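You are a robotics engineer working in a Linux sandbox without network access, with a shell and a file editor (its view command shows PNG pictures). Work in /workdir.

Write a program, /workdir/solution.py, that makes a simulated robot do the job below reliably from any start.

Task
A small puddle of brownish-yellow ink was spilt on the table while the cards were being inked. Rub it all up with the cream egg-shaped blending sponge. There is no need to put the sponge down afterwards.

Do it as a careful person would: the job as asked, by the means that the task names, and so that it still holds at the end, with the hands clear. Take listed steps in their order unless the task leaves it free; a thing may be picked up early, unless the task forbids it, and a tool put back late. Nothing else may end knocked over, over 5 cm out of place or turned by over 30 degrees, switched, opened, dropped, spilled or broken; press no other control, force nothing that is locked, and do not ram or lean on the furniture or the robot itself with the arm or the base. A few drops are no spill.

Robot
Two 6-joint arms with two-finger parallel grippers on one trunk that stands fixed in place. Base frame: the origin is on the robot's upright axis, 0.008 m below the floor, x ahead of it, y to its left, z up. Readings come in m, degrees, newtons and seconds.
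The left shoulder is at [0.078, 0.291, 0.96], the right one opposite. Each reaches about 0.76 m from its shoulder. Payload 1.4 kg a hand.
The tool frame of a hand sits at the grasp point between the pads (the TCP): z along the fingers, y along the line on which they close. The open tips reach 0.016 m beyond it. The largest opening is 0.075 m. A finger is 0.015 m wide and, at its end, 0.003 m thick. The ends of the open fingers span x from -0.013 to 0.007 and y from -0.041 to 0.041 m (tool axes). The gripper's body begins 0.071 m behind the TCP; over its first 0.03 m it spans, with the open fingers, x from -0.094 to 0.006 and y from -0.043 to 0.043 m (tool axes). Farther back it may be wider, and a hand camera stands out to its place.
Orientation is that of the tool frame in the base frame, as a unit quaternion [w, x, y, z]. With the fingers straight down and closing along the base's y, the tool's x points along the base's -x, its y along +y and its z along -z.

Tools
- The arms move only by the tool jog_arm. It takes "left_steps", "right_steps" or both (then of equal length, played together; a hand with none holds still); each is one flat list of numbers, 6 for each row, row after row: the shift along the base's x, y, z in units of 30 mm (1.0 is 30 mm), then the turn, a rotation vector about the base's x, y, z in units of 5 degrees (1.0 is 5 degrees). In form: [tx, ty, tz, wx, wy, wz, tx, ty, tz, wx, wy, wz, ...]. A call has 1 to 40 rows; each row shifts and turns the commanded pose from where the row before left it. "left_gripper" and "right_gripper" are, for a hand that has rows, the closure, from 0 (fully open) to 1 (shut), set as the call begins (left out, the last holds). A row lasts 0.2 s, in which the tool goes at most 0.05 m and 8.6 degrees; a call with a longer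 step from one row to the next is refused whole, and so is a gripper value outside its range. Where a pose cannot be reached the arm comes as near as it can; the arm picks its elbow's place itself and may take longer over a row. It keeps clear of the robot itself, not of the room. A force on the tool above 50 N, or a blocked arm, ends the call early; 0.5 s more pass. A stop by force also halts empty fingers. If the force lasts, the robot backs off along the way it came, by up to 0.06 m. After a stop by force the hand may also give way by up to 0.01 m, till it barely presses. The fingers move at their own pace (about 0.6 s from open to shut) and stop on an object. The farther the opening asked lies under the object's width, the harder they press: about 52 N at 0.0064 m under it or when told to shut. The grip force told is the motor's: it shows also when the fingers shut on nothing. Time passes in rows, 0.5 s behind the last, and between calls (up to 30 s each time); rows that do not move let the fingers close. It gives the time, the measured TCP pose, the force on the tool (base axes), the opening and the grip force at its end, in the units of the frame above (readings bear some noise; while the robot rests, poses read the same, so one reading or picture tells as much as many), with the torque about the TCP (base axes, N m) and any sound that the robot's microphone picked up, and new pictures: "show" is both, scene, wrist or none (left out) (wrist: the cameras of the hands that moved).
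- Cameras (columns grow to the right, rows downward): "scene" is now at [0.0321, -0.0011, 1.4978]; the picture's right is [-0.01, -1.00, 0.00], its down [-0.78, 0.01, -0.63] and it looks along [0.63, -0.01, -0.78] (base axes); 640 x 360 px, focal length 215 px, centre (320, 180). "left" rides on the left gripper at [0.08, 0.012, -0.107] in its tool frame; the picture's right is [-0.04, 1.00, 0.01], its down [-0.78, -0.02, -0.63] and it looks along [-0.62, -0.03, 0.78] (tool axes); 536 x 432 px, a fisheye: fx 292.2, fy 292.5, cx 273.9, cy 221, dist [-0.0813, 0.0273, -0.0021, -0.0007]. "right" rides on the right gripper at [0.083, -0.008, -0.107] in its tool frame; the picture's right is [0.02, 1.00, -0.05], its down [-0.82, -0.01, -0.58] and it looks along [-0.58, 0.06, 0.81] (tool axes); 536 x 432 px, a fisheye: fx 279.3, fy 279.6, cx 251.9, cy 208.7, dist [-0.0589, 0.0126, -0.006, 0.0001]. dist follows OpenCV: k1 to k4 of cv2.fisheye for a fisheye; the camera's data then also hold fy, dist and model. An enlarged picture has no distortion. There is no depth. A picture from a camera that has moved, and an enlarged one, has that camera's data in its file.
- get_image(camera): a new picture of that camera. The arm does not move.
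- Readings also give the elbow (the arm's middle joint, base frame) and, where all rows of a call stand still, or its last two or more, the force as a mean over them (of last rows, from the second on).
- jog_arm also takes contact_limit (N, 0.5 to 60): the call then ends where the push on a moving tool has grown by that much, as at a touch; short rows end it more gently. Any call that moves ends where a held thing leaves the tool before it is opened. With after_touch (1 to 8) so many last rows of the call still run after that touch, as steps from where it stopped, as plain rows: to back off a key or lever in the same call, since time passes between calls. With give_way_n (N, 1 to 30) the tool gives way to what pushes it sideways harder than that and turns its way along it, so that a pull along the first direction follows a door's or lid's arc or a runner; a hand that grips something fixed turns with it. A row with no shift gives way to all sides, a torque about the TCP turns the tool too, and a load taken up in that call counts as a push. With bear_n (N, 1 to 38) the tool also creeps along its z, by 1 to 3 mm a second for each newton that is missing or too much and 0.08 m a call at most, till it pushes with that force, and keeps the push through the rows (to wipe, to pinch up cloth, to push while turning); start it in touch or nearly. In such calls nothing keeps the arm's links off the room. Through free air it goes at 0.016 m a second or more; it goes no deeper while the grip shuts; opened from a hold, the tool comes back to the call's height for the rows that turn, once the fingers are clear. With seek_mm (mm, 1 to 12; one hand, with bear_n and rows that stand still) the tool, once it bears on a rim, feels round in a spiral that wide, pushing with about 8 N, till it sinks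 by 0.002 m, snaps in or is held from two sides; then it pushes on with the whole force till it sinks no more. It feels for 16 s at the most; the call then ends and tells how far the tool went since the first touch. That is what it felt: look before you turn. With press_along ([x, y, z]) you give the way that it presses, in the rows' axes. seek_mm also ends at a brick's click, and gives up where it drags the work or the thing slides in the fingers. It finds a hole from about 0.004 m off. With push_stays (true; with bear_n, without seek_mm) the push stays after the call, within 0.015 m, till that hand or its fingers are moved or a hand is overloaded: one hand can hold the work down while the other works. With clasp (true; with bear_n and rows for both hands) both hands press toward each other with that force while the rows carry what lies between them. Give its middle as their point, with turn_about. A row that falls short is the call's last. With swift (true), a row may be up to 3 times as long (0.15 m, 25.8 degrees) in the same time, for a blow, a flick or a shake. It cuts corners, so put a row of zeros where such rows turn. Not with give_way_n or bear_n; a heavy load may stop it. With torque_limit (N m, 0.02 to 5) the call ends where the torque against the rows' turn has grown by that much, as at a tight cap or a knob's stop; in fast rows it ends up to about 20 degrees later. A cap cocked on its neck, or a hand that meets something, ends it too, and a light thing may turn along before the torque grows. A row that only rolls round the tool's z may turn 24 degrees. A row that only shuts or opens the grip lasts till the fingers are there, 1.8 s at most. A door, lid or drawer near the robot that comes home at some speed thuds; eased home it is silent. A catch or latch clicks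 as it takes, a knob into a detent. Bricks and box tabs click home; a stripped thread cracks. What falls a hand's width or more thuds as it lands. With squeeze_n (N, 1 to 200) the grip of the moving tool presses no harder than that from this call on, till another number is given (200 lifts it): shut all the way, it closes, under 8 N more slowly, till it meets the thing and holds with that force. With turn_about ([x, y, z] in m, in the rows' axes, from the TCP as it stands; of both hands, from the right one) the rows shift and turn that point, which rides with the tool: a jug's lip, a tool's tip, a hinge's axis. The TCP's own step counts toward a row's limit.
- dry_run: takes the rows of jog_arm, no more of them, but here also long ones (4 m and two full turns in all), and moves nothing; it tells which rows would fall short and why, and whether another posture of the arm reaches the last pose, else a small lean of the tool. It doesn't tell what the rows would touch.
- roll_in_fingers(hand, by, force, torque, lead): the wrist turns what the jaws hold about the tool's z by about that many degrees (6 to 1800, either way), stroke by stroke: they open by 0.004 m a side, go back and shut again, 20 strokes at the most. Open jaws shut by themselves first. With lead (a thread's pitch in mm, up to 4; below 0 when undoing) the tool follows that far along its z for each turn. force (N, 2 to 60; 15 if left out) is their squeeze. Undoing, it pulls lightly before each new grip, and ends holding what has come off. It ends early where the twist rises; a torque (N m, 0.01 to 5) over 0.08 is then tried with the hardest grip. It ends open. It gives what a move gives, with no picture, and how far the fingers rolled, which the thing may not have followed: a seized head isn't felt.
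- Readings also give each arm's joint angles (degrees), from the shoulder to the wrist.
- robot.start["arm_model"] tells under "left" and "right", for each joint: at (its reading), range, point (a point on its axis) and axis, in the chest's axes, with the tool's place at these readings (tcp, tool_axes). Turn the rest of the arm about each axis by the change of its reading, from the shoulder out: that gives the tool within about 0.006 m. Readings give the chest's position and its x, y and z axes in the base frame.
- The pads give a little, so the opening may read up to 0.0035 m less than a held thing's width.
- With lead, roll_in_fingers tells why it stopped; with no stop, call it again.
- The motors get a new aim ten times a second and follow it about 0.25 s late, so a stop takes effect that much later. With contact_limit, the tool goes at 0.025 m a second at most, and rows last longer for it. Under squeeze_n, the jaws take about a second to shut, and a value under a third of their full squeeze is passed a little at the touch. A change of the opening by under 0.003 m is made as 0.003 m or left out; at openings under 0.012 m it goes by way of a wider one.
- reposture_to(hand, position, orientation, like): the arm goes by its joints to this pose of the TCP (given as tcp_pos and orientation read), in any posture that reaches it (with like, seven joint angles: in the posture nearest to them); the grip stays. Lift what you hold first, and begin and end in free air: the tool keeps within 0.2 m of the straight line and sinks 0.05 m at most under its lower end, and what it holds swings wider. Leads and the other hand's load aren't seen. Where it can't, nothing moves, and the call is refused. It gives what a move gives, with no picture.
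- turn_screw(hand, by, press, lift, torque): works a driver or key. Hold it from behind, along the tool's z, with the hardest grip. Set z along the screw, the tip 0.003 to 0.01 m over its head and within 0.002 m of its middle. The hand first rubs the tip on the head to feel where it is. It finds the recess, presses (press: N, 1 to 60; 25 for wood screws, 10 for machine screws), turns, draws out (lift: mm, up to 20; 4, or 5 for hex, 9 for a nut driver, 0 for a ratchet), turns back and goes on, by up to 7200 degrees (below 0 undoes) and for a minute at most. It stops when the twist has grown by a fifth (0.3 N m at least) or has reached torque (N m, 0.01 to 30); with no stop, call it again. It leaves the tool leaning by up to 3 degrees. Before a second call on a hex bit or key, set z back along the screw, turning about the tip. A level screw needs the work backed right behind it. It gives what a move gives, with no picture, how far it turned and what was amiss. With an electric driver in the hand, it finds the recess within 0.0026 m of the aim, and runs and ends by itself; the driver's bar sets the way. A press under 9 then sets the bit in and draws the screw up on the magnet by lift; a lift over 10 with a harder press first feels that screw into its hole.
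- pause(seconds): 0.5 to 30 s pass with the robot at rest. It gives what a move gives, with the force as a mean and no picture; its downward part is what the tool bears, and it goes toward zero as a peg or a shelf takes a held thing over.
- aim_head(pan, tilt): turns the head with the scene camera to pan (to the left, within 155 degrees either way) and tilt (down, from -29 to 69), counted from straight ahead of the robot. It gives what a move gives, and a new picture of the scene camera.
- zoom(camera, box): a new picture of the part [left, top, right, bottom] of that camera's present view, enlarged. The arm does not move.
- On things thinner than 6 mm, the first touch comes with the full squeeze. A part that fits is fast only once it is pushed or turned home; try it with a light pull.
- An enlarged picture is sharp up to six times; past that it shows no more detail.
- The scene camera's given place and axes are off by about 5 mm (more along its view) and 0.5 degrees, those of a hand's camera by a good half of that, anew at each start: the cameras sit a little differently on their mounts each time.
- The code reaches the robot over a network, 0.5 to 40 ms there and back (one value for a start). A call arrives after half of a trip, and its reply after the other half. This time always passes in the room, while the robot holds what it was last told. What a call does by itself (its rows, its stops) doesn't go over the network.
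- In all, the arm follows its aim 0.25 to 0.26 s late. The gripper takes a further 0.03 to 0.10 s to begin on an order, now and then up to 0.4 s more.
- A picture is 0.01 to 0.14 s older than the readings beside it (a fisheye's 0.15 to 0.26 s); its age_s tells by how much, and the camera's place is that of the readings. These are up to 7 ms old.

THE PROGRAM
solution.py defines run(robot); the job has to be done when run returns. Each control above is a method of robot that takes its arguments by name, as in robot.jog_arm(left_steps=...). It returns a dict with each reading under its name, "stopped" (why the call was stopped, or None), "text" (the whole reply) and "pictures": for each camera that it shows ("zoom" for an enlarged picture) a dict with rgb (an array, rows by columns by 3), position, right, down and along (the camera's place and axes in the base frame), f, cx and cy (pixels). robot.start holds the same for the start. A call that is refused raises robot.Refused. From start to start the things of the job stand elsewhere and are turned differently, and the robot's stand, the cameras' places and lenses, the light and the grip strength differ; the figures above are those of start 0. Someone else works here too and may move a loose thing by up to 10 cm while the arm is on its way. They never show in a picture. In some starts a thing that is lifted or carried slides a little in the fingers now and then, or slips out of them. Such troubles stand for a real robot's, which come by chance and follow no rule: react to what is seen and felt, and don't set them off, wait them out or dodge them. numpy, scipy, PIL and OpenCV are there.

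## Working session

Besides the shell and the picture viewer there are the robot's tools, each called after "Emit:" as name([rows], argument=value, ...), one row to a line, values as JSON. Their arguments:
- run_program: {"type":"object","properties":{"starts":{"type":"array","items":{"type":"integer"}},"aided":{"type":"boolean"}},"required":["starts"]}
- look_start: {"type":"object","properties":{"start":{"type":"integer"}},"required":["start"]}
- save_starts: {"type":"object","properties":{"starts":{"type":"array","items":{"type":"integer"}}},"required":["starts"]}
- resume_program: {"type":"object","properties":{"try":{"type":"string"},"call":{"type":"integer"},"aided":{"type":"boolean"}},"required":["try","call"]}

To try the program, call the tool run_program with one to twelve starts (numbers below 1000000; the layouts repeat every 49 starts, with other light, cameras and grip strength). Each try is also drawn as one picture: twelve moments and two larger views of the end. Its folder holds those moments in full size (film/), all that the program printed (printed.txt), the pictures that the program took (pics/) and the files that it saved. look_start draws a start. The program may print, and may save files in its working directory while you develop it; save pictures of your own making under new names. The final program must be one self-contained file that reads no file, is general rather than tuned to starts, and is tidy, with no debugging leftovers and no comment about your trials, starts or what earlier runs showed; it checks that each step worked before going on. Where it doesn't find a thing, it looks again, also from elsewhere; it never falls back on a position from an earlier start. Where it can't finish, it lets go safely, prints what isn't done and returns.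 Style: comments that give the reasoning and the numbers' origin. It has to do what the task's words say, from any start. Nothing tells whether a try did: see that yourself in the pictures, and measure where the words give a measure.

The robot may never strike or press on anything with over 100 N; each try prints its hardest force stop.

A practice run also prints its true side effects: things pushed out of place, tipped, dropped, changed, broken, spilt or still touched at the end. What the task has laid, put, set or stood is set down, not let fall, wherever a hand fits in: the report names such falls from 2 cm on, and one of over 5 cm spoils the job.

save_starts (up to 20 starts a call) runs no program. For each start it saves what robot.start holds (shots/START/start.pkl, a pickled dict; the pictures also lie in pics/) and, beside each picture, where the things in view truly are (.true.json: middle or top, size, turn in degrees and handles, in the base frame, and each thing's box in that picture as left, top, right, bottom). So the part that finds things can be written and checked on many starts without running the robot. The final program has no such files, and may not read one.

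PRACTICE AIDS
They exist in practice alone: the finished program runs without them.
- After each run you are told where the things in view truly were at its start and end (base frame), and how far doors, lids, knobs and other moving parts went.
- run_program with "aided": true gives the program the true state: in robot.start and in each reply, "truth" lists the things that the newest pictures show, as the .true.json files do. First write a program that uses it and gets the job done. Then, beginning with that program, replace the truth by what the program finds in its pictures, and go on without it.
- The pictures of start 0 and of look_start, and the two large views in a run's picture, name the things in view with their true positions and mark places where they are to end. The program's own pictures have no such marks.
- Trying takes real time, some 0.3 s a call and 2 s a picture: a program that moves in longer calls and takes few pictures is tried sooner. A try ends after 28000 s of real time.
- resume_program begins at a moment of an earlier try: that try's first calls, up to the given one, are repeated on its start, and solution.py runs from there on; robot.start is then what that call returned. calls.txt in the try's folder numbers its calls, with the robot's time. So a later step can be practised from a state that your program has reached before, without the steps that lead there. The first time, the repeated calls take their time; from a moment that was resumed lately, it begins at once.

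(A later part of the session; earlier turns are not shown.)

```bash
cd /workdir && wc -l dev/core.py && sed -n 1,400p dev/core.py
```

```text
1108 dev/core.py
"""Rub up the puddle of ink with the egg-shaped blending sponge.

1. With the arms out of the way, the head camera maps the table and finds ink and sponge.
2. A hand camera's picture is laid onto that map by the pattern of the wood. This gives the
   table's height and the hand's true pose, which the motors' readings miss by some degrees.
3. A hand takes the sponge across its waist. Where no hand reaches both sponge and ink well,
   the nearer hand first sets the sponge down within reach of the other.
4. The sponge is rubbed over the ink in slow, overlapping strokes, round after round, until
   the head camera sees no ink and a further round changes nothing.

Lengths are in metres and angles in degrees. Places are those of the head camera's map.
"""
import itertools

import cv2
import numpy as np
from scipy import ndimage
from scipy.spatial.transform import Rotation

UP = np.array([0.0, 0.0, 1.0])
FINGERS_DOWN = np.diag([-1.0, 1.0, -1.0])
OUTWARD = {"left": 1.0, "right": -1.0}      # the sign of y on each arm's own side

# The arm's links, as robot.start["arm_model"] gives them.
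UPPER_ARM = 0.264
FOREARM = np.hypot(0.245, 0.060)
FOREARM_KINK = np.arctan2(0.060, 0.245)
SHOULDER_OUT = 0.020                        # from the upright first axis to the second
WRIST_DROP = 0.074                          # from the wrist's first axis to its second
WRIST_IN_TOOL = np.array([-0.044, 0.0, -0.1663])
CAMERA_IN_TOOL = np.array([0.082, 0.0, -0.107])
CAMERA_CLEARANCE = 0.04                     # it hangs under a hand that leans outward

# Where the sponge's middle is held. The tips end 0.016 beyond the TCP, so they reach 7 mm
# past its middle, and about 12 mm of the 40 mm thick sponge stand out beyond them.
HOLD_IN_TOOL = np.array([-0.003, 0.0, 0.009])
PINCHED_HALF_SIZE = np.array([0.026, 0.011, 0.021])   # the squeezed sponge, in tool axes
SQUEEZE_N = 30          # pinches the foam to about 8 mm, firm against the drag of rubbing
EMPTY_WIDTH = 0.003     # shut fingers read less than this when they hold nothing
PRESS_N = 1             # the joints' friction adds to it; the foam gives about 1 mm per newton
MARGIN = 0.008          # rubbed beyond the traced outline, which runs up to 4 mm inside the rim

TABLE_HEIGHTS = np.arange(0.76, 1.0, 0.01)  # a work table, with room for the 8 % change of size
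TRAVEL_Z = 1.06         # fingertips pass over the sponge even on the highest of these tables
HOVER = 0.06            # over the grip: the open tips are then 30 mm over the sponge
CARRY = 0.016           # the sponge is carried low, so that it cannot fall far


class Unfinished(Exception):
    """A step failed and further tries did not mend it."""


def unit(v):
    return v / np.linalg.norm(v, axis=-1, keepdims=True)


def level(v):
    """The level part of a vector."""
    return v * [1.0, 1.0, 0.0]


def bearing(v):
    return np.degrees(np.arctan2(v[..., 1], v[..., 0]))


def angle_between(a, b):
    """The angle of the turn from one orientation to another."""
    return np.degrees(Rotation.from_matrix(a @ b.T).magnitude())


# ------------------------------------------------------------------------------- cameras

def project(view, points):
    """The pixels (column, row) at which a camera sees these points."""
    offset = points - view["position"]
    x, y, z = (offset @ view[axis] for axis in ("right", "down", "along"))
    if view.get("model") == "fisheye":
        r = np.hypot(x, y) + 1e-9
        angle = np.arctan2(r, z)
        scale = angle * np.polyval([*view["dist"][::-1], 1.0], angle ** 2) / r
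        scale = np.where(angle < 1.1, scale, 1e6)       # the lens's circle ends at 1.1 rad
    else:
        scale = 1.0 / np.maximum(z, 1e-6)
    return np.stack([view["cx"] - 0.5 + view["f"] * x * scale,
                     view["cy"] - 0.5 + view.get("fy", view["f"]) * y * scale], axis=-1)


def rays(view, pixels):
    """The lines of sight through pixels of an undistorted view."""
    slope = (pixels + 0.5 - [view["cx"], view["cy"]]) / view["f"]
    return view["along"] + slope[..., :1] * view["right"] + slope[..., 1:] * view["down"]


def on_plane(view, pixels, z):
    """Where the lines of sight through pixels meet the height z."""
    sight = rays(view, pixels)
    return view["position"] + sight * (z - view["position"][2]) / sight[..., 2:]


def pixel_grid(rows, columns):
    return np.dstack(np.meshgrid(np.arange(columns), np.arange(rows))).astype(float)


def sample(image, pixels):
    where = np.clip(pixels, -1, 4000).astype(np.float32).reshape(len(pixels), -1, 2)
    values = cv2.remap(image, where, None, cv2.INTER_LINEAR, borderMode=cv2.BORDER_REPLICATE)
    return values.reshape(pixels.shape[:-1] + image.shape[2:])


def inset(image, pixels):
    """How far pixels lie inside an image's border; below 0 outside."""
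    return np.minimum(pixels, np.array(image.shape[1::-1]) - 1 - pixels).min(axis=-1)


def redrawn(pictures, rows, columns, **lens):
    """Pictures taken from one place, joined into one undistorted view from there."""
    view = dict(lens, position=pictures[0]["position"])
    points = view["position"] + rays(view, pixel_grid(rows, columns))
    total, weights = 0.0, 1e-6
    for picture in pictures:
        pixels = project(picture, points)
        weight = np.clip(inset(picture["rgb"], pixels), 0, 40)[..., None]   # soft seams
        total = total + weight * sample(picture["rgb"], pixels)
        weights = weights + weight
    return dict(view, rgb=(total / weights).astype(np.float32))


def view_from_above(pictures, middle, rows, columns):
    """A view that looks straight down, with 1 mm to a pixel at the height of `middle`.

    Level things keep their shape in it at whatever height they lie; only the scale changes.
    """
    ahead, left, above = (middle - pictures[0]["position"]) * 1000
    return redrawn(pictures, rows, columns, along=-UP, right=np.array([0.0, -1.0, 0.0]),
                   down=np.array([-1.0, 0.0, 0.0]), f=-above,
                   cx=columns / 2 + left, cy=rows / 2 + ahead)


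def view_towards(picture, middle, size):
    """A view that looks straight at a point, with 1 mm to a pixel there."""
    sight = middle - picture["position"]
    right = unit(np.cross(picture["down"], sight))
    return redrawn([picture], size, size, along=unit(sight), right=right,
                   down=np.cross(unit(sight), right), f=1000 * np.linalg.norm(sight),
                   cx=size / 2, cy=size / 2)


def softened(picture):
    """The picture with its grain averaged out, for views that have fewer pixels."""
    return dict(picture, rgb=cv2.GaussianBlur(picture["rgb"].astype(np.float32), (0, 0), 0.7))


def moved_camera(view, shift, turn):
    axes = {axis: turn.apply(view[axis]) for axis in ("right", "down", "along")}
    return dict(view, position=view["position"] + shift, **axes)


# ------------------------------------------------------------------------ finding things

def tones(rgb, blur=1.0):
    """Brightness and two tints, as logarithms, so that light and colour cast only add to them.

    The tints are scaled up to vary about as much over the wood as its brightness does.
    """
    r, g, b = cv2.split(np.log(cv2.GaussianBlur(rgb.astype(np.float32), (0, 0), blur) + 8))
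    return np.dstack([g, 2.5 * (g - r), 1.5 * (b - g)])


def warm(rgb):
    """Pixels that are coloured like wood, not grey like the robot, the floor or paper."""
    smooth = cv2.GaussianBlur(rgb.astype(np.float32), (0, 0), 1.5)
    warmth = smooth[..., 0] - smooth[..., 2]
    return ndimage.minimum_filter(warmth > 0.4 * np.percentile(warmth, 80), 7)


def grain_slope(tone):
    """The slope of the wood's grain against the rows: that of most edges within 20 degrees."""
    doubled = ((cv2.Sobel(tone, -1, 0, 1, ksize=5)
                + 1j * cv2.Sobel(tone, -1, 1, 0, ksize=5)) ** 2).sum(axis=2)
    doubled = cv2.blur(doubled.real, (31, 9)) + 1j * cv2.blur(doubled.imag, (31, 9))
    angle, strength = np.angle(doubled) / 2, np.abs(doubled)
    return -np.tan(np.median(angle[(np.abs(angle) < 0.35) & (strength > np.median(strength))]))


def bare_wood(tone, slope, length=205):
    """The table without small things: a median along the grain.

    It keeps the long staves with their ends and drops what is under half of `length` wide.
    """
    pixels = pixel_grid(*tone.shape[:2])
    shear = np.dstack([0 * pixels[..., 0], slope * (pixels[..., 0] - tone.shape[1] / 2)])
    straight = sample(cv2.blur(tone, (5, 1)), (pixels + shear)[:, ::5])
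    median = ndimage.median_filter(straight, size=(1, length // 5, 1))
    return sample(median, (pixels - shear) / [5, 1])


def peaks(score, count):
    """The pixels of the highest local maxima."""
    rows, columns = np.nonzero((score == ndimage.maximum_filter(score, 31)) & (score > 0))
    best = np.argsort(-score[rows, columns])[:count]
    return np.column_stack([columns[best], rows[best]]).astype(float)


def filled(image, outline, grow=0):
    """The mask of an outline, grown by so many pixels (shrunk, below 0)."""
    mask = np.zeros(image.shape[:2], np.uint8)
    corners = [outline.round().astype(np.int32)]
    cv2.fillPoly(mask, corners, 1)
    cv2.polylines(mask, corners, True, int(grow >= 0), 2 * abs(grow) + 1)
    return mask > 0


def ellipse(outline):
    """Middle, half axes (short, long) and their directions (columns) of an outline's area."""
    m = cv2.moments(outline.astype(np.float32))
    spread, directions = np.linalg.eigh([[m["mu20"], m["mu11"]], [m["mu11"], m["mu02"]]])
    return np.array([m["m10"], m["m01"]]) / m["m00"], 2 * np.sqrt(spread / m["m00"]), directions


def trace_outline(tone, seed, clear_edge, stiffness, evenness=0.0):
    """The closed line round a seed that best follows edges, and their strength along it.

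    Dynamic programming picks one radius on each of 72 spokes. It goes round twice and keeps
    the middle lap, whose ends meet. Edges count less and less beyond `clear_edge`; each pixel
    inside that is coloured unlike the middle costs up to `evenness`.
    """
    count = 72
    angles = np.arange(count) * 2 * np.pi / count
    spokes = np.column_stack([np.cos(angles), np.sin(angles)])[:, None]
    radii = np.arange(10.0, 58.0)
    pixels = seed + spokes * radii[:, None]
    edges = np.linalg.norm(sample(tone, pixels + 1.2 * spokes)
                           - sample(tone, pixels - 1.2 * spokes), axis=2)
    colours = sample(tone, pixels - 2 * spokes)
    unlike = np.linalg.norm(colours - np.median(colours[:, 0], axis=0), axis=2)
    gains = edges / (edges + clear_edge) - np.clip(unlike - 0.08, 0, evenness).cumsum(axis=1)
    jump_cost = stiffness * (radii[:, None] - radii) ** 2
    total, came_from = np.zeros(len(radii)), []
    for gain in np.tile(gains, (2, 1)):
        choices = total - jump_cost
        came_from.append(choices.argmax(axis=1))
        total = choices.max(axis=1) + gain
    path, radius = np.zeros(count, int), total.argmax()
    for spoke in range(2 * count - 1, count // 2 - 1, -1):
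        path[spoke % count], radius = radius, came_from[spoke][radius]
    return pixels[np.arange(count), path], edges[np.arange(count), path]


def outlines(tone, seeds, **settings):
    """The outlines round these seeds, each traced anew from its own middle till it settles."""
    for seed in seeds:
        for _ in range(3):
            outline, edges = trace_outline(tone, seed, **settings)
            seed = ellipse(outline)[0]
        if inset(tone, outline).min() > 2:
            yield outline, edges


def band(image, outline, near, far):
    """The values of an image from `near` to `far` pixels outside an outline."""
    return image[filled(image, outline, far) & ~filled(image, outline, near)]


def spread(values):
    """How much a set of colours differs, without its outliers."""
    return np.linalg.norm(np.subtract(*np.percentile(values, [85, 15], axis=0)))


def clutter(contrast):
    """From 0.1 on bare wood to 1.1 among other things."""
    return 0.1 + cv2.blur((np.linalg.norm(contrast, axis=2) > 0.08).astype(np.float32), (151, 151))


class Sponge:
    """An egg that lies on its side, as its outline in one view tells it."""

    def __init__(self, view, outline, table):
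        self.table, self.eye = table, view["position"]
        sights = unit(rays(view, outline))
        towards = unit(sights.mean(axis=0))
        across = unit(np.cross(towards, [0.0, 1.0, 0.0]))
        plane = np.array([across, np.cross(towards, across)])
        flat = 1000 * (sights / (sights @ towards)[:, None]) @ plane.T      # in milliradians
        middle, half, directions = ellipse(flat)
        self.sight = unit(towards + middle / 1000 @ plane)
        self.half_angle = half[0] / 1000
        self.slimness = half[1] / half[0]
        self.raggedness = np.linalg.norm((flat - middle) @ directions / half, axis=1).std()
        # The long axis is level and lies in the plane of the sight and the outline's long axis.
        long_way = directions[:, 1] @ plane
        self.heading = bearing(long_way - self.sight * long_way[2] / self.sight[2])
        if self.slimness < 1.1:     # an egg looks round only from its end
            self.heading = bearing(self.sight)

    @property
    def radius(self):
        """Its waist looks equally thick from all sides, and its middle is one radius up."""
        return self.half_angle * (self.eye[2] - self.table.z) / (self.half_angle - self.sight[2])

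    @property
    def middle(self):
        return self.eye + self.sight * self.radius / self.half_angle

    def lies_like(self, other):
        """Whether a grip planned for the other still fits: the open fingers leave 15 mm a side."""
        return (np.linalg.norm(self.middle - other.middle) < 0.012
                and abs((self.heading - other.heading + 90) % 180 - 90) < 30)


def find_sponge(view, tone, contrast, seeds, table, radii, least_pale):
    """The most sponge-like thing at these seeds, or None.

    It is a smooth, pale oval, about a third longer than it is thick. Unlike paper, ink or a
    lamp's reflection it is shaded and has a shadow at its foot.
    """
    best, best_score = None, 0.0
    for outline, edges in outlines(tone, seeds, clear_edge=0.08, stiffness=0.03):
        sponge = Sponge(view, outline, table)
        inside = filled(tone, outline, -3)
        paleness = np.percentile(contrast[inside][:, :2].sum(axis=1), 75)
        shadow = -np.percentile(band(contrast[..., 0], outline, 1, 6), 8)
        edge = np.percentile(edges, 20)
        crowd = np.percentile(np.linalg.norm(band(contrast, outline, 10, 25), axis=1), 75)
        alike = (radii[0] < sponge.radius < radii[1] and sponge.slimness < 1.7
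                 and sponge.raggedness < 0.07 and edge > 0.08 and paleness > least_pale
                 and shadow > 0.12 and spread(tone[inside]) > 0.06)
        score = min(edge, 0.3) * min(shadow, 0.5) / (sponge.raggedness + 0.02) / (crowd + 0.1)
        if alike and score > best_score:
            best, best_score = sponge, score
    return best


def slanted_edges(tone, slope):
    """The strength of edges that run neither along nor across the grain, as no stave's do."""
    dx, dy = (cv2.Sobel(tone, -1, *order, ksize=5) / 128 for order in ((1, 0), (0, 1)))
    return np.minimum(np.linalg.norm(dx + slope * dy, axis=2),
                      np.linalg.norm(dy - slope * dx, axis=2))


def ink_candidates(tone, contrast, slope):
    """Outlines that may be the puddle's, each with a score.

    The ink can be as brown as the wood, so it is told by its form: a patch of one even colour,
    no lighter than the bare wood round it, with a sharp rim that winds across the grain.
    """
    slanted = slanted_edges(tone, slope)
    patches = np.minimum(np.linalg.norm(cv2.GaussianBlur(contrast, (0, 0), 6), axis=2), 0.15)
    rims = np.clip(slanted - 0.008, 0, 0.02)
    seeds = [peaks(cv2.GaussianBlur(hint, (0, 0), blur) / clutter(contrast), 10)
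             for hint, blur in ((patches, 8), (rims, 20))]
    speckle = np.abs(tone - cv2.GaussianBlur(tone, (0, 0), 3))[..., 0]
    for outline, edges in outlines(tone, np.vstack(seeds), clear_edge=0.04, stiffness=0.012,
                                   evenness=0.05):
        inside = filled(tone, outline, -4)
        lighter = np.median(tone[inside][:, 0]) - np.median(band(tone[..., 0], outline, 4, 12))
        if ellipse(outline)[1][0] < 14 or not -0.7 < lighter < 0.12:
            continue
        course = bearing(np.roll(outline, 3, axis=0) - outline) - np.degrees(np.arctan(slope))
        winding = np.mean((np.abs((course + 45) % 90 - 45) > 12) * np.minimum(edges / 0.12, 1))
        closed = min(np.percentile(edges, 8) / 0.08, 1)
        crowd = np.median(np.linalg.norm(band(contrast, outline, 10, 25), axis=1))
        # A clear ruler tints the wood too, but its marks are more speckled than the grain.
        marked = np.median(speckle[inside]) / (np.median(band(speckle, outline, 10, 25)) + 0.001)
        unevenness = (spread(tone[inside]) + 0.06) * max(marked, 1)
        # Staves differ by up to 0.3; more means paper or the table's edge.
        unrest = (crowd + 0.04) * max(spread(band(tone, outline, 4, 16)) / 0.4, 1)
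        yield winding * closed / unevenness / unrest, outline


def mean_nearby(values, mask, blur):
    """A blur that draws on the masked pixels alone."""
    weight = mask.astype(np.float32)
    return (cv2.GaussianBlur(values * weight[..., None], (0, 0), blur)
            / (cv2.GaussianBlur(weight, (0, 0), blur)[..., None] + 1e-4))


def changed_area(change, zone):
    """The number of a zone's pixels that changed by over 5.5 sigma of the noise outside it."""
    change = change - mean_nearby(change, ~zone, 20)        # the arm's soft shade is no ink
    size = np.linalg.norm(change, axis=2)
    quiet = ~zone & (size <= np.percentile(size[~zone], 80))
    weights = np.linalg.inv(np.cov(change[quiet].T) + 1e-6 * np.eye(3))
    sigmas = np.sqrt(np.sum(change @ weights * change, axis=2))
    # The median length of three-channel noise is 1.54 sigma.
    return np.sum(sigmas[zone] > 5.5 * np.median(sigmas[~zone]) / 1.54)


# --------------------------------------------------- laying a hand's picture onto the map

def wood_layers(view):
    return np.dstack([tones(view["rgb"], 1.2), warm(view["rgb"]).astype(np.float32)])


def wood_at(view, layers, points):
    """The tones that a view shows at points of the table, and where it truly shows wood."""
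    pixels = project(view, points)
    values = sample(layers, pixels)
    sight = view["position"] - points
    sharp = (sight ** 2).sum(axis=-1) < 0.007 * view["f"] * sight[..., 2]     # under 7 mm a pixel
    return values[..., :3], sharp & (values[..., 3] > 0.9) & (inset(layers, pixels) > 1)
```

```bash
cd /workdir && sed -n 400,760p dev/core.py
```

```text
    return values[..., :3], sharp & (values[..., 3] > 0.9) & (inset(layers, pixels) > 1)


def pattern(tone, seen, fine, wide):
    """The detail between two blurs, at even contrast, so that two cameras give the same."""
    detail = mean_nearby(tone, seen, fine) - mean_nearby(tone, seen, wide)
    power = mean_nearby(detail ** 2, seen, wide).sum(axis=2, keepdims=True)
    return seen[..., None] * detail / np.sqrt(power + 1e-4)


def square(middle, half, cell):
    """A level grid of points; x goes with its rows and y with its columns."""
    steps = np.arange(-half, half, cell)
    x, y = np.meshgrid(steps, steps, indexing="ij")
    return middle + np.dstack([x, y, 0 * x])


def refine_camera(camera, turn, layers, chart, chart_layers, middle):
    """Gauss-Newton steps on a camera's six freedoms, from a first turn on and coarse to fine.

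    Returns the camera and how well its pattern then agrees with the map's, from 0 to 1.
    """
    # Where the wood leaves a freedom open, a weak spring keeps the camera near the readings,
    # which are good to some 10 mm and 0.05 rad.
    spring = 30 / np.repeat([0.01, 0.05], 3) ** 2
    camera, moved = moved_camera(camera, 0, turn), np.concatenate([np.zeros(3), turn.as_rotvec()])
    for cell, fine, wide, steps in ((0.004, 1.5, 6, 8), (0.004, 0.7, 3, 6), (0.002, 0.8, 4, 4)):
        points = square(middle, 0.26, cell)
        charted, on_chart = wood_at(chart, chart_layers, points)
        for _ in range(steps):
            tone, seen = wood_at(camera, layers, points)
            a, b = (pattern(t, seen & on_chart, fine, wide) for t in (tone, charted))
            both = ndimage.binary_erosion(seen & on_chart, iterations=2)
            if both.sum() * cell ** 2 < 0.01:       # under 10 by 10 cm says too little
                return camera, 0.0
            agreement = (2 * cv2.GaussianBlur((a * b).sum(axis=2), (0, 0), wide)
                         / cv2.GaussianBlur((a * a + b * b).sum(axis=2) + 2e-3, (0, 0), wide))[both]
            dx, dy = (d[both] for d in np.gradient((a + b) / 2, cell, axis=(0, 1)))
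            sight = (points[both] - camera["position"])[:, None]
            dz = -(dx * sight[..., 0] + dy * sight[..., 1]) / sight[..., 2]
            by_shift = np.stack([dx, dy, dz], axis=-1)
            weight = np.clip(agreement, 0.1, 1)[:, None]    # shadows and moved things count less
            slopes = np.concatenate([by_shift, np.cross(sight, by_shift)], axis=-1)
            slopes = (slopes * weight[..., None]).reshape(-1, 6)
            misfit = ((a - b)[both] * weight).ravel()
            step = np.linalg.solve(slopes.T @ slopes + np.diag(spring),
                                   slopes.T @ misfit - spring * moved)
            moved = moved + step
            camera = moved_camera(camera, step[:3], Rotation.from_rotvec(step[3:]))
    return camera, agreement.mean()


def fits(camera, chart, heights):
    """Poses in which a camera's picture fits the map, each with the height assumed for it."""
    layers, chart_layers = wood_layers(camera), wood_layers(chart)
    cell, reach = 0.004, 10         # 40 mm each way cover an error of 6 degrees
    guesses = []
    for z in heights:
        points = square(np.array([0.55, 0.0, z]), 0.4, cell)
        tone, seen = wood_at(camera, layers, points)
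        charted, on_chart = wood_at(chart, chart_layers, points)
        both = seen & on_chart
        if both.any():
            padded = np.pad(pattern(charted, on_chart, 0.8, 4), [(reach,), (reach,), (0,)])
            score = cv2.matchTemplate(padded, pattern(tone, seen, 0.8, 4), cv2.TM_CCORR)
            row, column = np.unravel_index(score.argmax(), score.shape)
            guesses.append((score.max() / np.sqrt(both.sum() + 500), points[both].mean(axis=0),
                            cell * np.array([row - reach, column - reach, 0])))
    for _, middle, shift in sorted(guesses, key=lambda guess: -guess[0])[:3]:
        sight = middle - camera["position"]
        turn = Rotation.align_vectors(sight + shift, sight)[0]
        fitted, agreement = refine_camera(camera, turn, layers, chart, chart_layers, middle)
        if agreement > 0.43:        # the same wood gives 0.5 to 0.8, other wood 0.1 to 0.4
            yield fitted, middle[2]


class Table:
    """The head camera's map of the table and what has been measured on it."""

    def __init__(self, robot):
        self.robot = robot
        self.heights = []
        self.aimed = self.scene = None
        self.chart = self.tone = self.slope = self.contrast = None

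    @property
    def z(self):
        """The measured height; before that, the middle of the range serves as a scale."""
        return np.mean(self.heights or TABLE_HEIGHTS)

    def aim(self, pan, tilt):
        if self.aimed != (pan, tilt):
            self.aimed = (pan, tilt)
            self.scene = self.robot.aim_head(pan=pan, tilt=tilt)["pictures"]["scene"]

    def enlarged(self, pixel, width):
        size = np.array(self.scene["rgb"].shape[1::-1])
        half = size * width / size[0] / 2
        pixel = np.clip(pixel, half, size - half)
        box = [int(edge) for edge in (*(pixel - half), *(pixel + half))]
        return self.robot.zoom(camera="scene", box=box)["pictures"]["zoom"]

    def survey(self, pan, tilt):
        """Map all that the arms reach, from four overlapping pictures of about 1 mm a pixel."""
        self.aim(pan, tilt)
        middle = np.array([0.56, 0.56 * np.sin(np.radians(pan)), self.z])
        centre = project(self.scene, middle - [0.06, 0.0, 0.0])   # the near half looks larger
        width = 0.72 * self.scene["f"]
        tiles = [self.enlarged(centre + width * np.array(offset), width)
                 for offset in itertools.product((-0.47, 0.47), (-0.25, 0.25))]
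        self.chart = view_from_above(tiles, middle, 680, 880)
        self.tone = tones(self.chart["rgb"])
        self.slope = grain_slope(self.tone)
        self.contrast = self.tone - bare_wood(self.tone, self.slope)

    def sponge(self):
        pale = cv2.GaussianBlur(self.contrast[..., :2].sum(axis=2), (0, 0), 6)
        seeds = peaks(pale / clutter(self.contrast), 16)
        return find_sponge(self.chart, self.tone, self.contrast, seeds, self,
                           radii=(0.014, 0.028), least_pale=0.1)    # it is some 40 mm thick

    def puddle(self):
        score, outline = max(ink_candidates(self.tone, self.contrast, self.slope),
                             key=lambda found: found[0], default=(0, None))
        # A clean, winding rim round an even colour scores 55 to 115; wood and tools under 25.
        return Puddle(self, outline) if score > 27 else None

    def room(self, points):
        """How far bare wood reaches round these points, up to the edge or the next thing."""
        plain = np.linalg.norm(cv2.GaussianBlur(self.contrast, (0, 0), 3), axis=2) < 0.5
        tint = self.tone[..., 1] + self.tone[..., 2]
        wooden = warm(self.chart["rgb"])
        wooden &= cv2.GaussianBlur(tint, (0, 0), 3) < np.median(tint[wooden]) + 0.4
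        distance = ndimage.distance_transform_edt(plain & wooden).astype(np.float32)
        metres = (self.chart["position"][2] - self.z) / self.chart["f"]
        return metres * sample(distance, project(self.chart, level(points) + self.z * UP))


class Puddle:
    """The ink's outline as first seen, and close views that tell how much of it is left."""

    def __init__(self, table, outline):
        self.table, self.chart, self.aimed, self.outline = table, table.chart, table.aimed, outline
        self.spot = self.rim.mean(axis=0)
        self.first = self.last = self.close_view()
        self.close_outline = project(self.first, self.rim)

    @property
    def rim(self):
        return on_plane(self.chart, self.outline, self.table.z)

    def close_view(self):
        """Always taken with the same aim of the head, so that the views match pixel by pixel."""
        table = self.table
        table.aim(*self.aimed)
        picture = table.enlarged(project(table.scene, self.spot), 0.45 * table.scene["f"])
        return view_from_above([softened(picture)], self.spot, 150, 240)

    def inspect(self):
        """Whether ink still stands somewhere, and whether any has gone since the last look.

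        The last film is too faint to tell from the grain, but its going shows plainly.
        """
        previous, self.last = self.last, self.close_view()
        first, before, now = (tones(view["rgb"], 2.0) for view in (self.first, previous, self.last))
        outline = self.close_outline
        inside = filled(now, outline, -4)

        def wood_round(image):
            return np.median(band(image, outline, 6, 16), axis=0)

        ink = np.linalg.norm(np.median(first[inside], axis=0) - wood_round(first))
        faded = np.linalg.norm(now - first - wood_round(now - first), axis=2)
        standing = np.sum(faded[inside] < 0.25 * ink) > 10      # square millimetres

        if previous is self.first:
            return standing, faded[inside].max() > 0.5 * ink
        return standing, changed_area(now - before, filled(now, outline, 6)) > 10


# ------------------------------------------------------------------------ what arms reach

def shoulder(side):
    return np.array([0.06, 0.3 * OUTWARD[side], 0.96])


def joints_for(side, position, rotation):
    """Joint angles for tool poses, and the distance from the shoulder to the wrist."""
    wrist = position + rotation @ WRIST_IN_TOOL - shoulder(side)
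    swing = np.arctan2(wrist[..., 1], wrist[..., 0])
    in_plane = Rotation.from_rotvec(-swing[..., None] * UP).as_matrix() @ rotation @ FINGERS_DOWN
    pitch = np.arctan2(in_plane[..., 0, 2], in_plane[..., 2, 2])
    sway = -np.arcsin(np.clip(in_plane[..., 1, 2], -1, 1))
    roll = np.arctan2(in_plane[..., 1, 0], in_plane[..., 1, 1])
    out = np.hypot(wrist[..., 0], wrist[..., 1]) - SHOULDER_OUT + WRIST_DROP * np.sin(pitch)
    up = wrist[..., 2] + WRIST_DROP * np.cos(pitch)
    span = np.hypot(out, up)
    cosine = (span ** 2 - UPPER_ARM ** 2 - FOREARM ** 2) / (2 * UPPER_ARM * FOREARM)
    bend = np.arccos(np.clip(cosine, -1, 1))
    lean = np.arctan2(out, up) - np.arctan2(FOREARM * np.sin(bend),
                                            UPPER_ARM + FOREARM * np.cos(bend))
    elbow = bend + FOREARM_KINK
    joints = np.stack([swing, lean, elbow, np.pi + pitch - lean - elbow, sway, roll], axis=-1)
    return np.degrees(joints), span


def pose_for(side, joints):
    """The tool poses for rows of joint angles."""
    swing, lean, elbow, wrist, sway, roll = np.radians(joints).T
    pitch, forearm = lean + elbow + wrist - np.pi, lean + elbow - FOREARM_KINK
    out = (SHOULDER_OUT + UPPER_ARM * np.sin(lean) + FOREARM * np.sin(forearm)
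           - WRIST_DROP * np.sin(pitch))
    up = UPPER_ARM * np.cos(lean) + FOREARM * np.cos(forearm) - WRIST_DROP * np.cos(pitch)
    turn = (Rotation.from_rotvec(swing[:, None] * UP)
            * Rotation.from_euler("YXZ", np.column_stack([pitch, sway, roll])))
    rotation = turn.as_matrix() @ FINGERS_DOWN
    offset = np.column_stack([out * np.cos(swing), out * np.sin(swing), up])
    return shoulder(side) + offset - rotation @ WRIST_IN_TOOL, rotation


def slack(side, position, rotation):
    """How far tool poses keep from the arm's limits (the ranges of the arm model).

    0 is at a limit; 1 leaves room for the centimetre by which command, reading and truth differ.
    """
    joints, span = joints_for(side, position, rotation)
    wrist = (np.array([88, 88, 118]) - np.abs(joints[..., 3:])) / [6, 10, 10]
    return np.minimum(wrist.min(axis=-1), (UPPER_ARM + FOREARM - span) / 0.012)


def tool_axes(order, angles):
    """Tool orientations: from fingers down, turned by these Euler angles."""
    return Rotation.from_euler(order, angles, degrees=True).as_matrix() @ FINGERS_DOWN


def within_reach(side, position, rotation, wanted=0.8):
    """The orientation, with the fingers leaning outward just enough to get to the position."""
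    axis = np.cross(unit(level(position - shoulder(side))), UP)
    leans = np.radians(np.arange(0, 50, 2))[:, None] * axis
    options = Rotation.from_rotvec(leans).as_matrix() @ rotation
    return options[np.argmax(np.minimum(slack(side, position, options), wanted))]


def depth(rotation, points):
    """How far the lowest of these points of the hand lies under the held sponge's middle."""
    return (-rotation[..., 2, :] @ (np.atleast_2d(points) - HOLD_IN_TOOL).T).max(axis=-1)


def fingertips(opening):
    half = opening / 2 + 0.0035
    return list(itertools.product((-0.013, 0.007), (-half, half), (0.016,)))


def cheapest(rotations, cost, allowed):
    cost = np.where(allowed, cost, np.inf)
    return cost.min(), rotations[cost.argmin()]


def plan_grip(hand, middle, heading, radius):
    """The cost and the orientation of the best grip on a lying sponge.

    Best is from straight above and across its waist. To reach farther the hand may turn askew,
    pitch, or bank a little, while its tips and its camera stay clear of the table.
    """
    askew, pitch, bank = (a.ravel() for a in np.meshgrid(
        np.arange(-180, 180, 10), np.arange(-8, 57, 4), np.arange(-20, 21, 4)))
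    rotations = tool_axes("ZXY", np.column_stack([heading + askew, bank, -pitch]))
    off_waist = np.abs((askew + 90) % 180 - 90)
    roll = (heading + askew - bearing(middle - shoulder(hand.side)) + 180) % 360 - 180
    cost = (off_waist / 25) ** 2 + (pitch / 30) ** 2 + (bank / 10) ** 2 + (roll / 120) ** 4
    reach = hand.slack(middle, rotations)
    tips = radius - depth(rotations, fingertips(0.075))
    camera = radius - depth(rotations, CAMERA_IN_TOOL)
    # Smaller margins are a last resort for a sponge at the very end of the reach.
    tight = (reach < 1) | (tips < 0.003) | (camera < CAMERA_CLEARANCE)
    return cheapest(rotations, cost + 10 * tight,
                    (reach > 0.5) & (tips > -0.001) & (camera > 0.7 * CAMERA_CLEARANCE))


def strokes_over(hand, ink, margin):
    """The turning points of a zigzag that covers the inked points, from far to near.

    The strokes run across the arm, so that they need no extra reach, and 8 mm apart: the
    sponge's foot is over 20 mm wide, so each place is passed at least twice.
    """
    outward = unit(level(ink.mean(axis=0) - shoulder(hand.side)))
    across = np.cross(UP, outward)
    out, side = ink @ outward, ink @ across
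    lines = np.arange(out.max() + margin / 2, out.min() - margin - 0.008, -0.008)
    lines = np.concatenate([lines[:1], lines])
    ends = np.resize([side.min() - margin, side.max() + margin], len(lines))
    return np.outer(lines, outward) + np.outer(ends, across) + ink[0, 2] * UP


def plan_rub(hand, corners):
    """The cost and the orientation for rubbing along a zigzag.

    Best is the one in which most foam stands out under the fingertips.
    """
    lean, roll = (a.ravel() for a in np.meshgrid(np.arange(0, 66, 3), np.arange(-105, 106, 15)))
    swing = np.full(lean.shape, bearing(corners.mean(axis=0) - shoulder(hand.side)))
    rotations = tool_axes("ZYZ", np.column_stack([swing, -lean, roll]))
    foam = np.linalg.norm(rotations[:, 2] * PINCHED_HALF_SIZE, axis=1)
    standing_out = np.minimum(foam - depth(rotations, fingertips(0.008)), 0.013)
    cost = (0.013 - standing_out) / 0.002 + (lean / 35) ** 2 + (roll / 120) ** 2
    reach = np.min([hand.slack(corner + 0.02 * UP, rotations) for corner in corners], axis=0)
    return cheapest(rotations, cost, (reach >= 0.8) & (depth(rotations, CAMERA_IN_TOOL) < -0.04))


def resting_spots(table, puddle, middle, radius):
    """Places round `middle` at which the sponge could lie, and the cost of each one's crowding."""
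    spots = square(level(middle) + (table.z + radius) * UP, 0.18, 0.02).reshape(-1, 3)
    from_ink = np.linalg.norm(level(spots[:, None] - puddle.rim), axis=2).min(axis=1)
    room = np.minimum(table.room(spots), from_ink)
    # 70 mm of room let the egg rock and roll a little without meeting the ink or the edge.
    return spots, 5 * np.maximum(0.07 - room, 0) - 0.1 * room


def ways_to_lay(hand, spot, radius):
    """Costs and orientations in which a hand can lay the held sponge down at a spot.

    The hand keeps the tilt of its grip if it can, so that the egg lies as it lay. Tipped
    lengthwise the egg rocks back; rolled sideways it does not.
    """
    for turn in range(-180, 180, 20):
        lying = Rotation.from_euler("z", turn, degrees=True).as_matrix() @ hand.grip_rotation
        rotation = hand.within_reach(spot + CARRY * UP, lying)
        tipped = angle_between(rotation, lying)
        camera_clear = tipped < 1 or depth(rotation, CAMERA_IN_TOOL) < radius - CAMERA_CLEARANCE
        if camera_clear and hand.slack(spot, rotation) >= 0.8:
            rolled = np.degrees(rotation[2, 1] - lying[2, 1])
            swung = angle_between(rotation, hand.rotation)
            yield (tipped / 20) ** 2 + (rolled / 5) ** 2 + (swung / 200) ** 2, rotation


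def plan_aside(hand, table, puddle, radius):
    """A free place 16 cm to the arm's own side of the ink, where the arm does not hide it."""
    wanted = puddle.rim.mean(axis=0) + [-0.04, 0.16 * OUTWARD[hand.side], radius]
    spots, crowding = resting_spots(table, puddle, wanted, radius)
    hiding = 5 * np.maximum((wanted - spots)[:, 1] * OUTWARD[hand.side], 0)
    for spot in spots[np.argsort(np.linalg.norm(spots - wanted, axis=1) + crowding + hiding)]:
        for _, rotation in sorted(ways_to_lay(hand, spot, radius), key=lambda way: way[0]):
            if rotation[1, 2] * OUTWARD[hand.side] < 0.1:   # the wrist does not hang over the ink
                return spot, rotation
    raise Unfinished("there is no free place for the sponge beside the ink")


def plan_handover(giver, taker, table, puddle, radius):
    """Where and how turned to set the held sponge down, so that the other hand grips it best."""
    spots, crowding = resting_spots(table, puddle, np.array([0.5, 0.0, 0.0]), radius)
    stretch = np.maximum(np.linalg.norm(spots - shoulder(taker.side), axis=1),
                         np.linalg.norm(spots - shoulder(giver.side), axis=1) - 0.03)
    options = [(cost + plan_grip(taker, spot, bearing(rotation[:, 1]) + 90, radius)[0],
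                spot, rotation)
               for spot in spots[np.argsort(np.maximum(stretch, 0.45) + crowding)[:3]]
               for cost, rotation in ways_to_lay(giver, spot, radius)]
    if not options:
        raise Unfinished("there is no free place at which to pass the sponge to the other hand")
    return min(options, key=lambda option: option[0])[1:]
```

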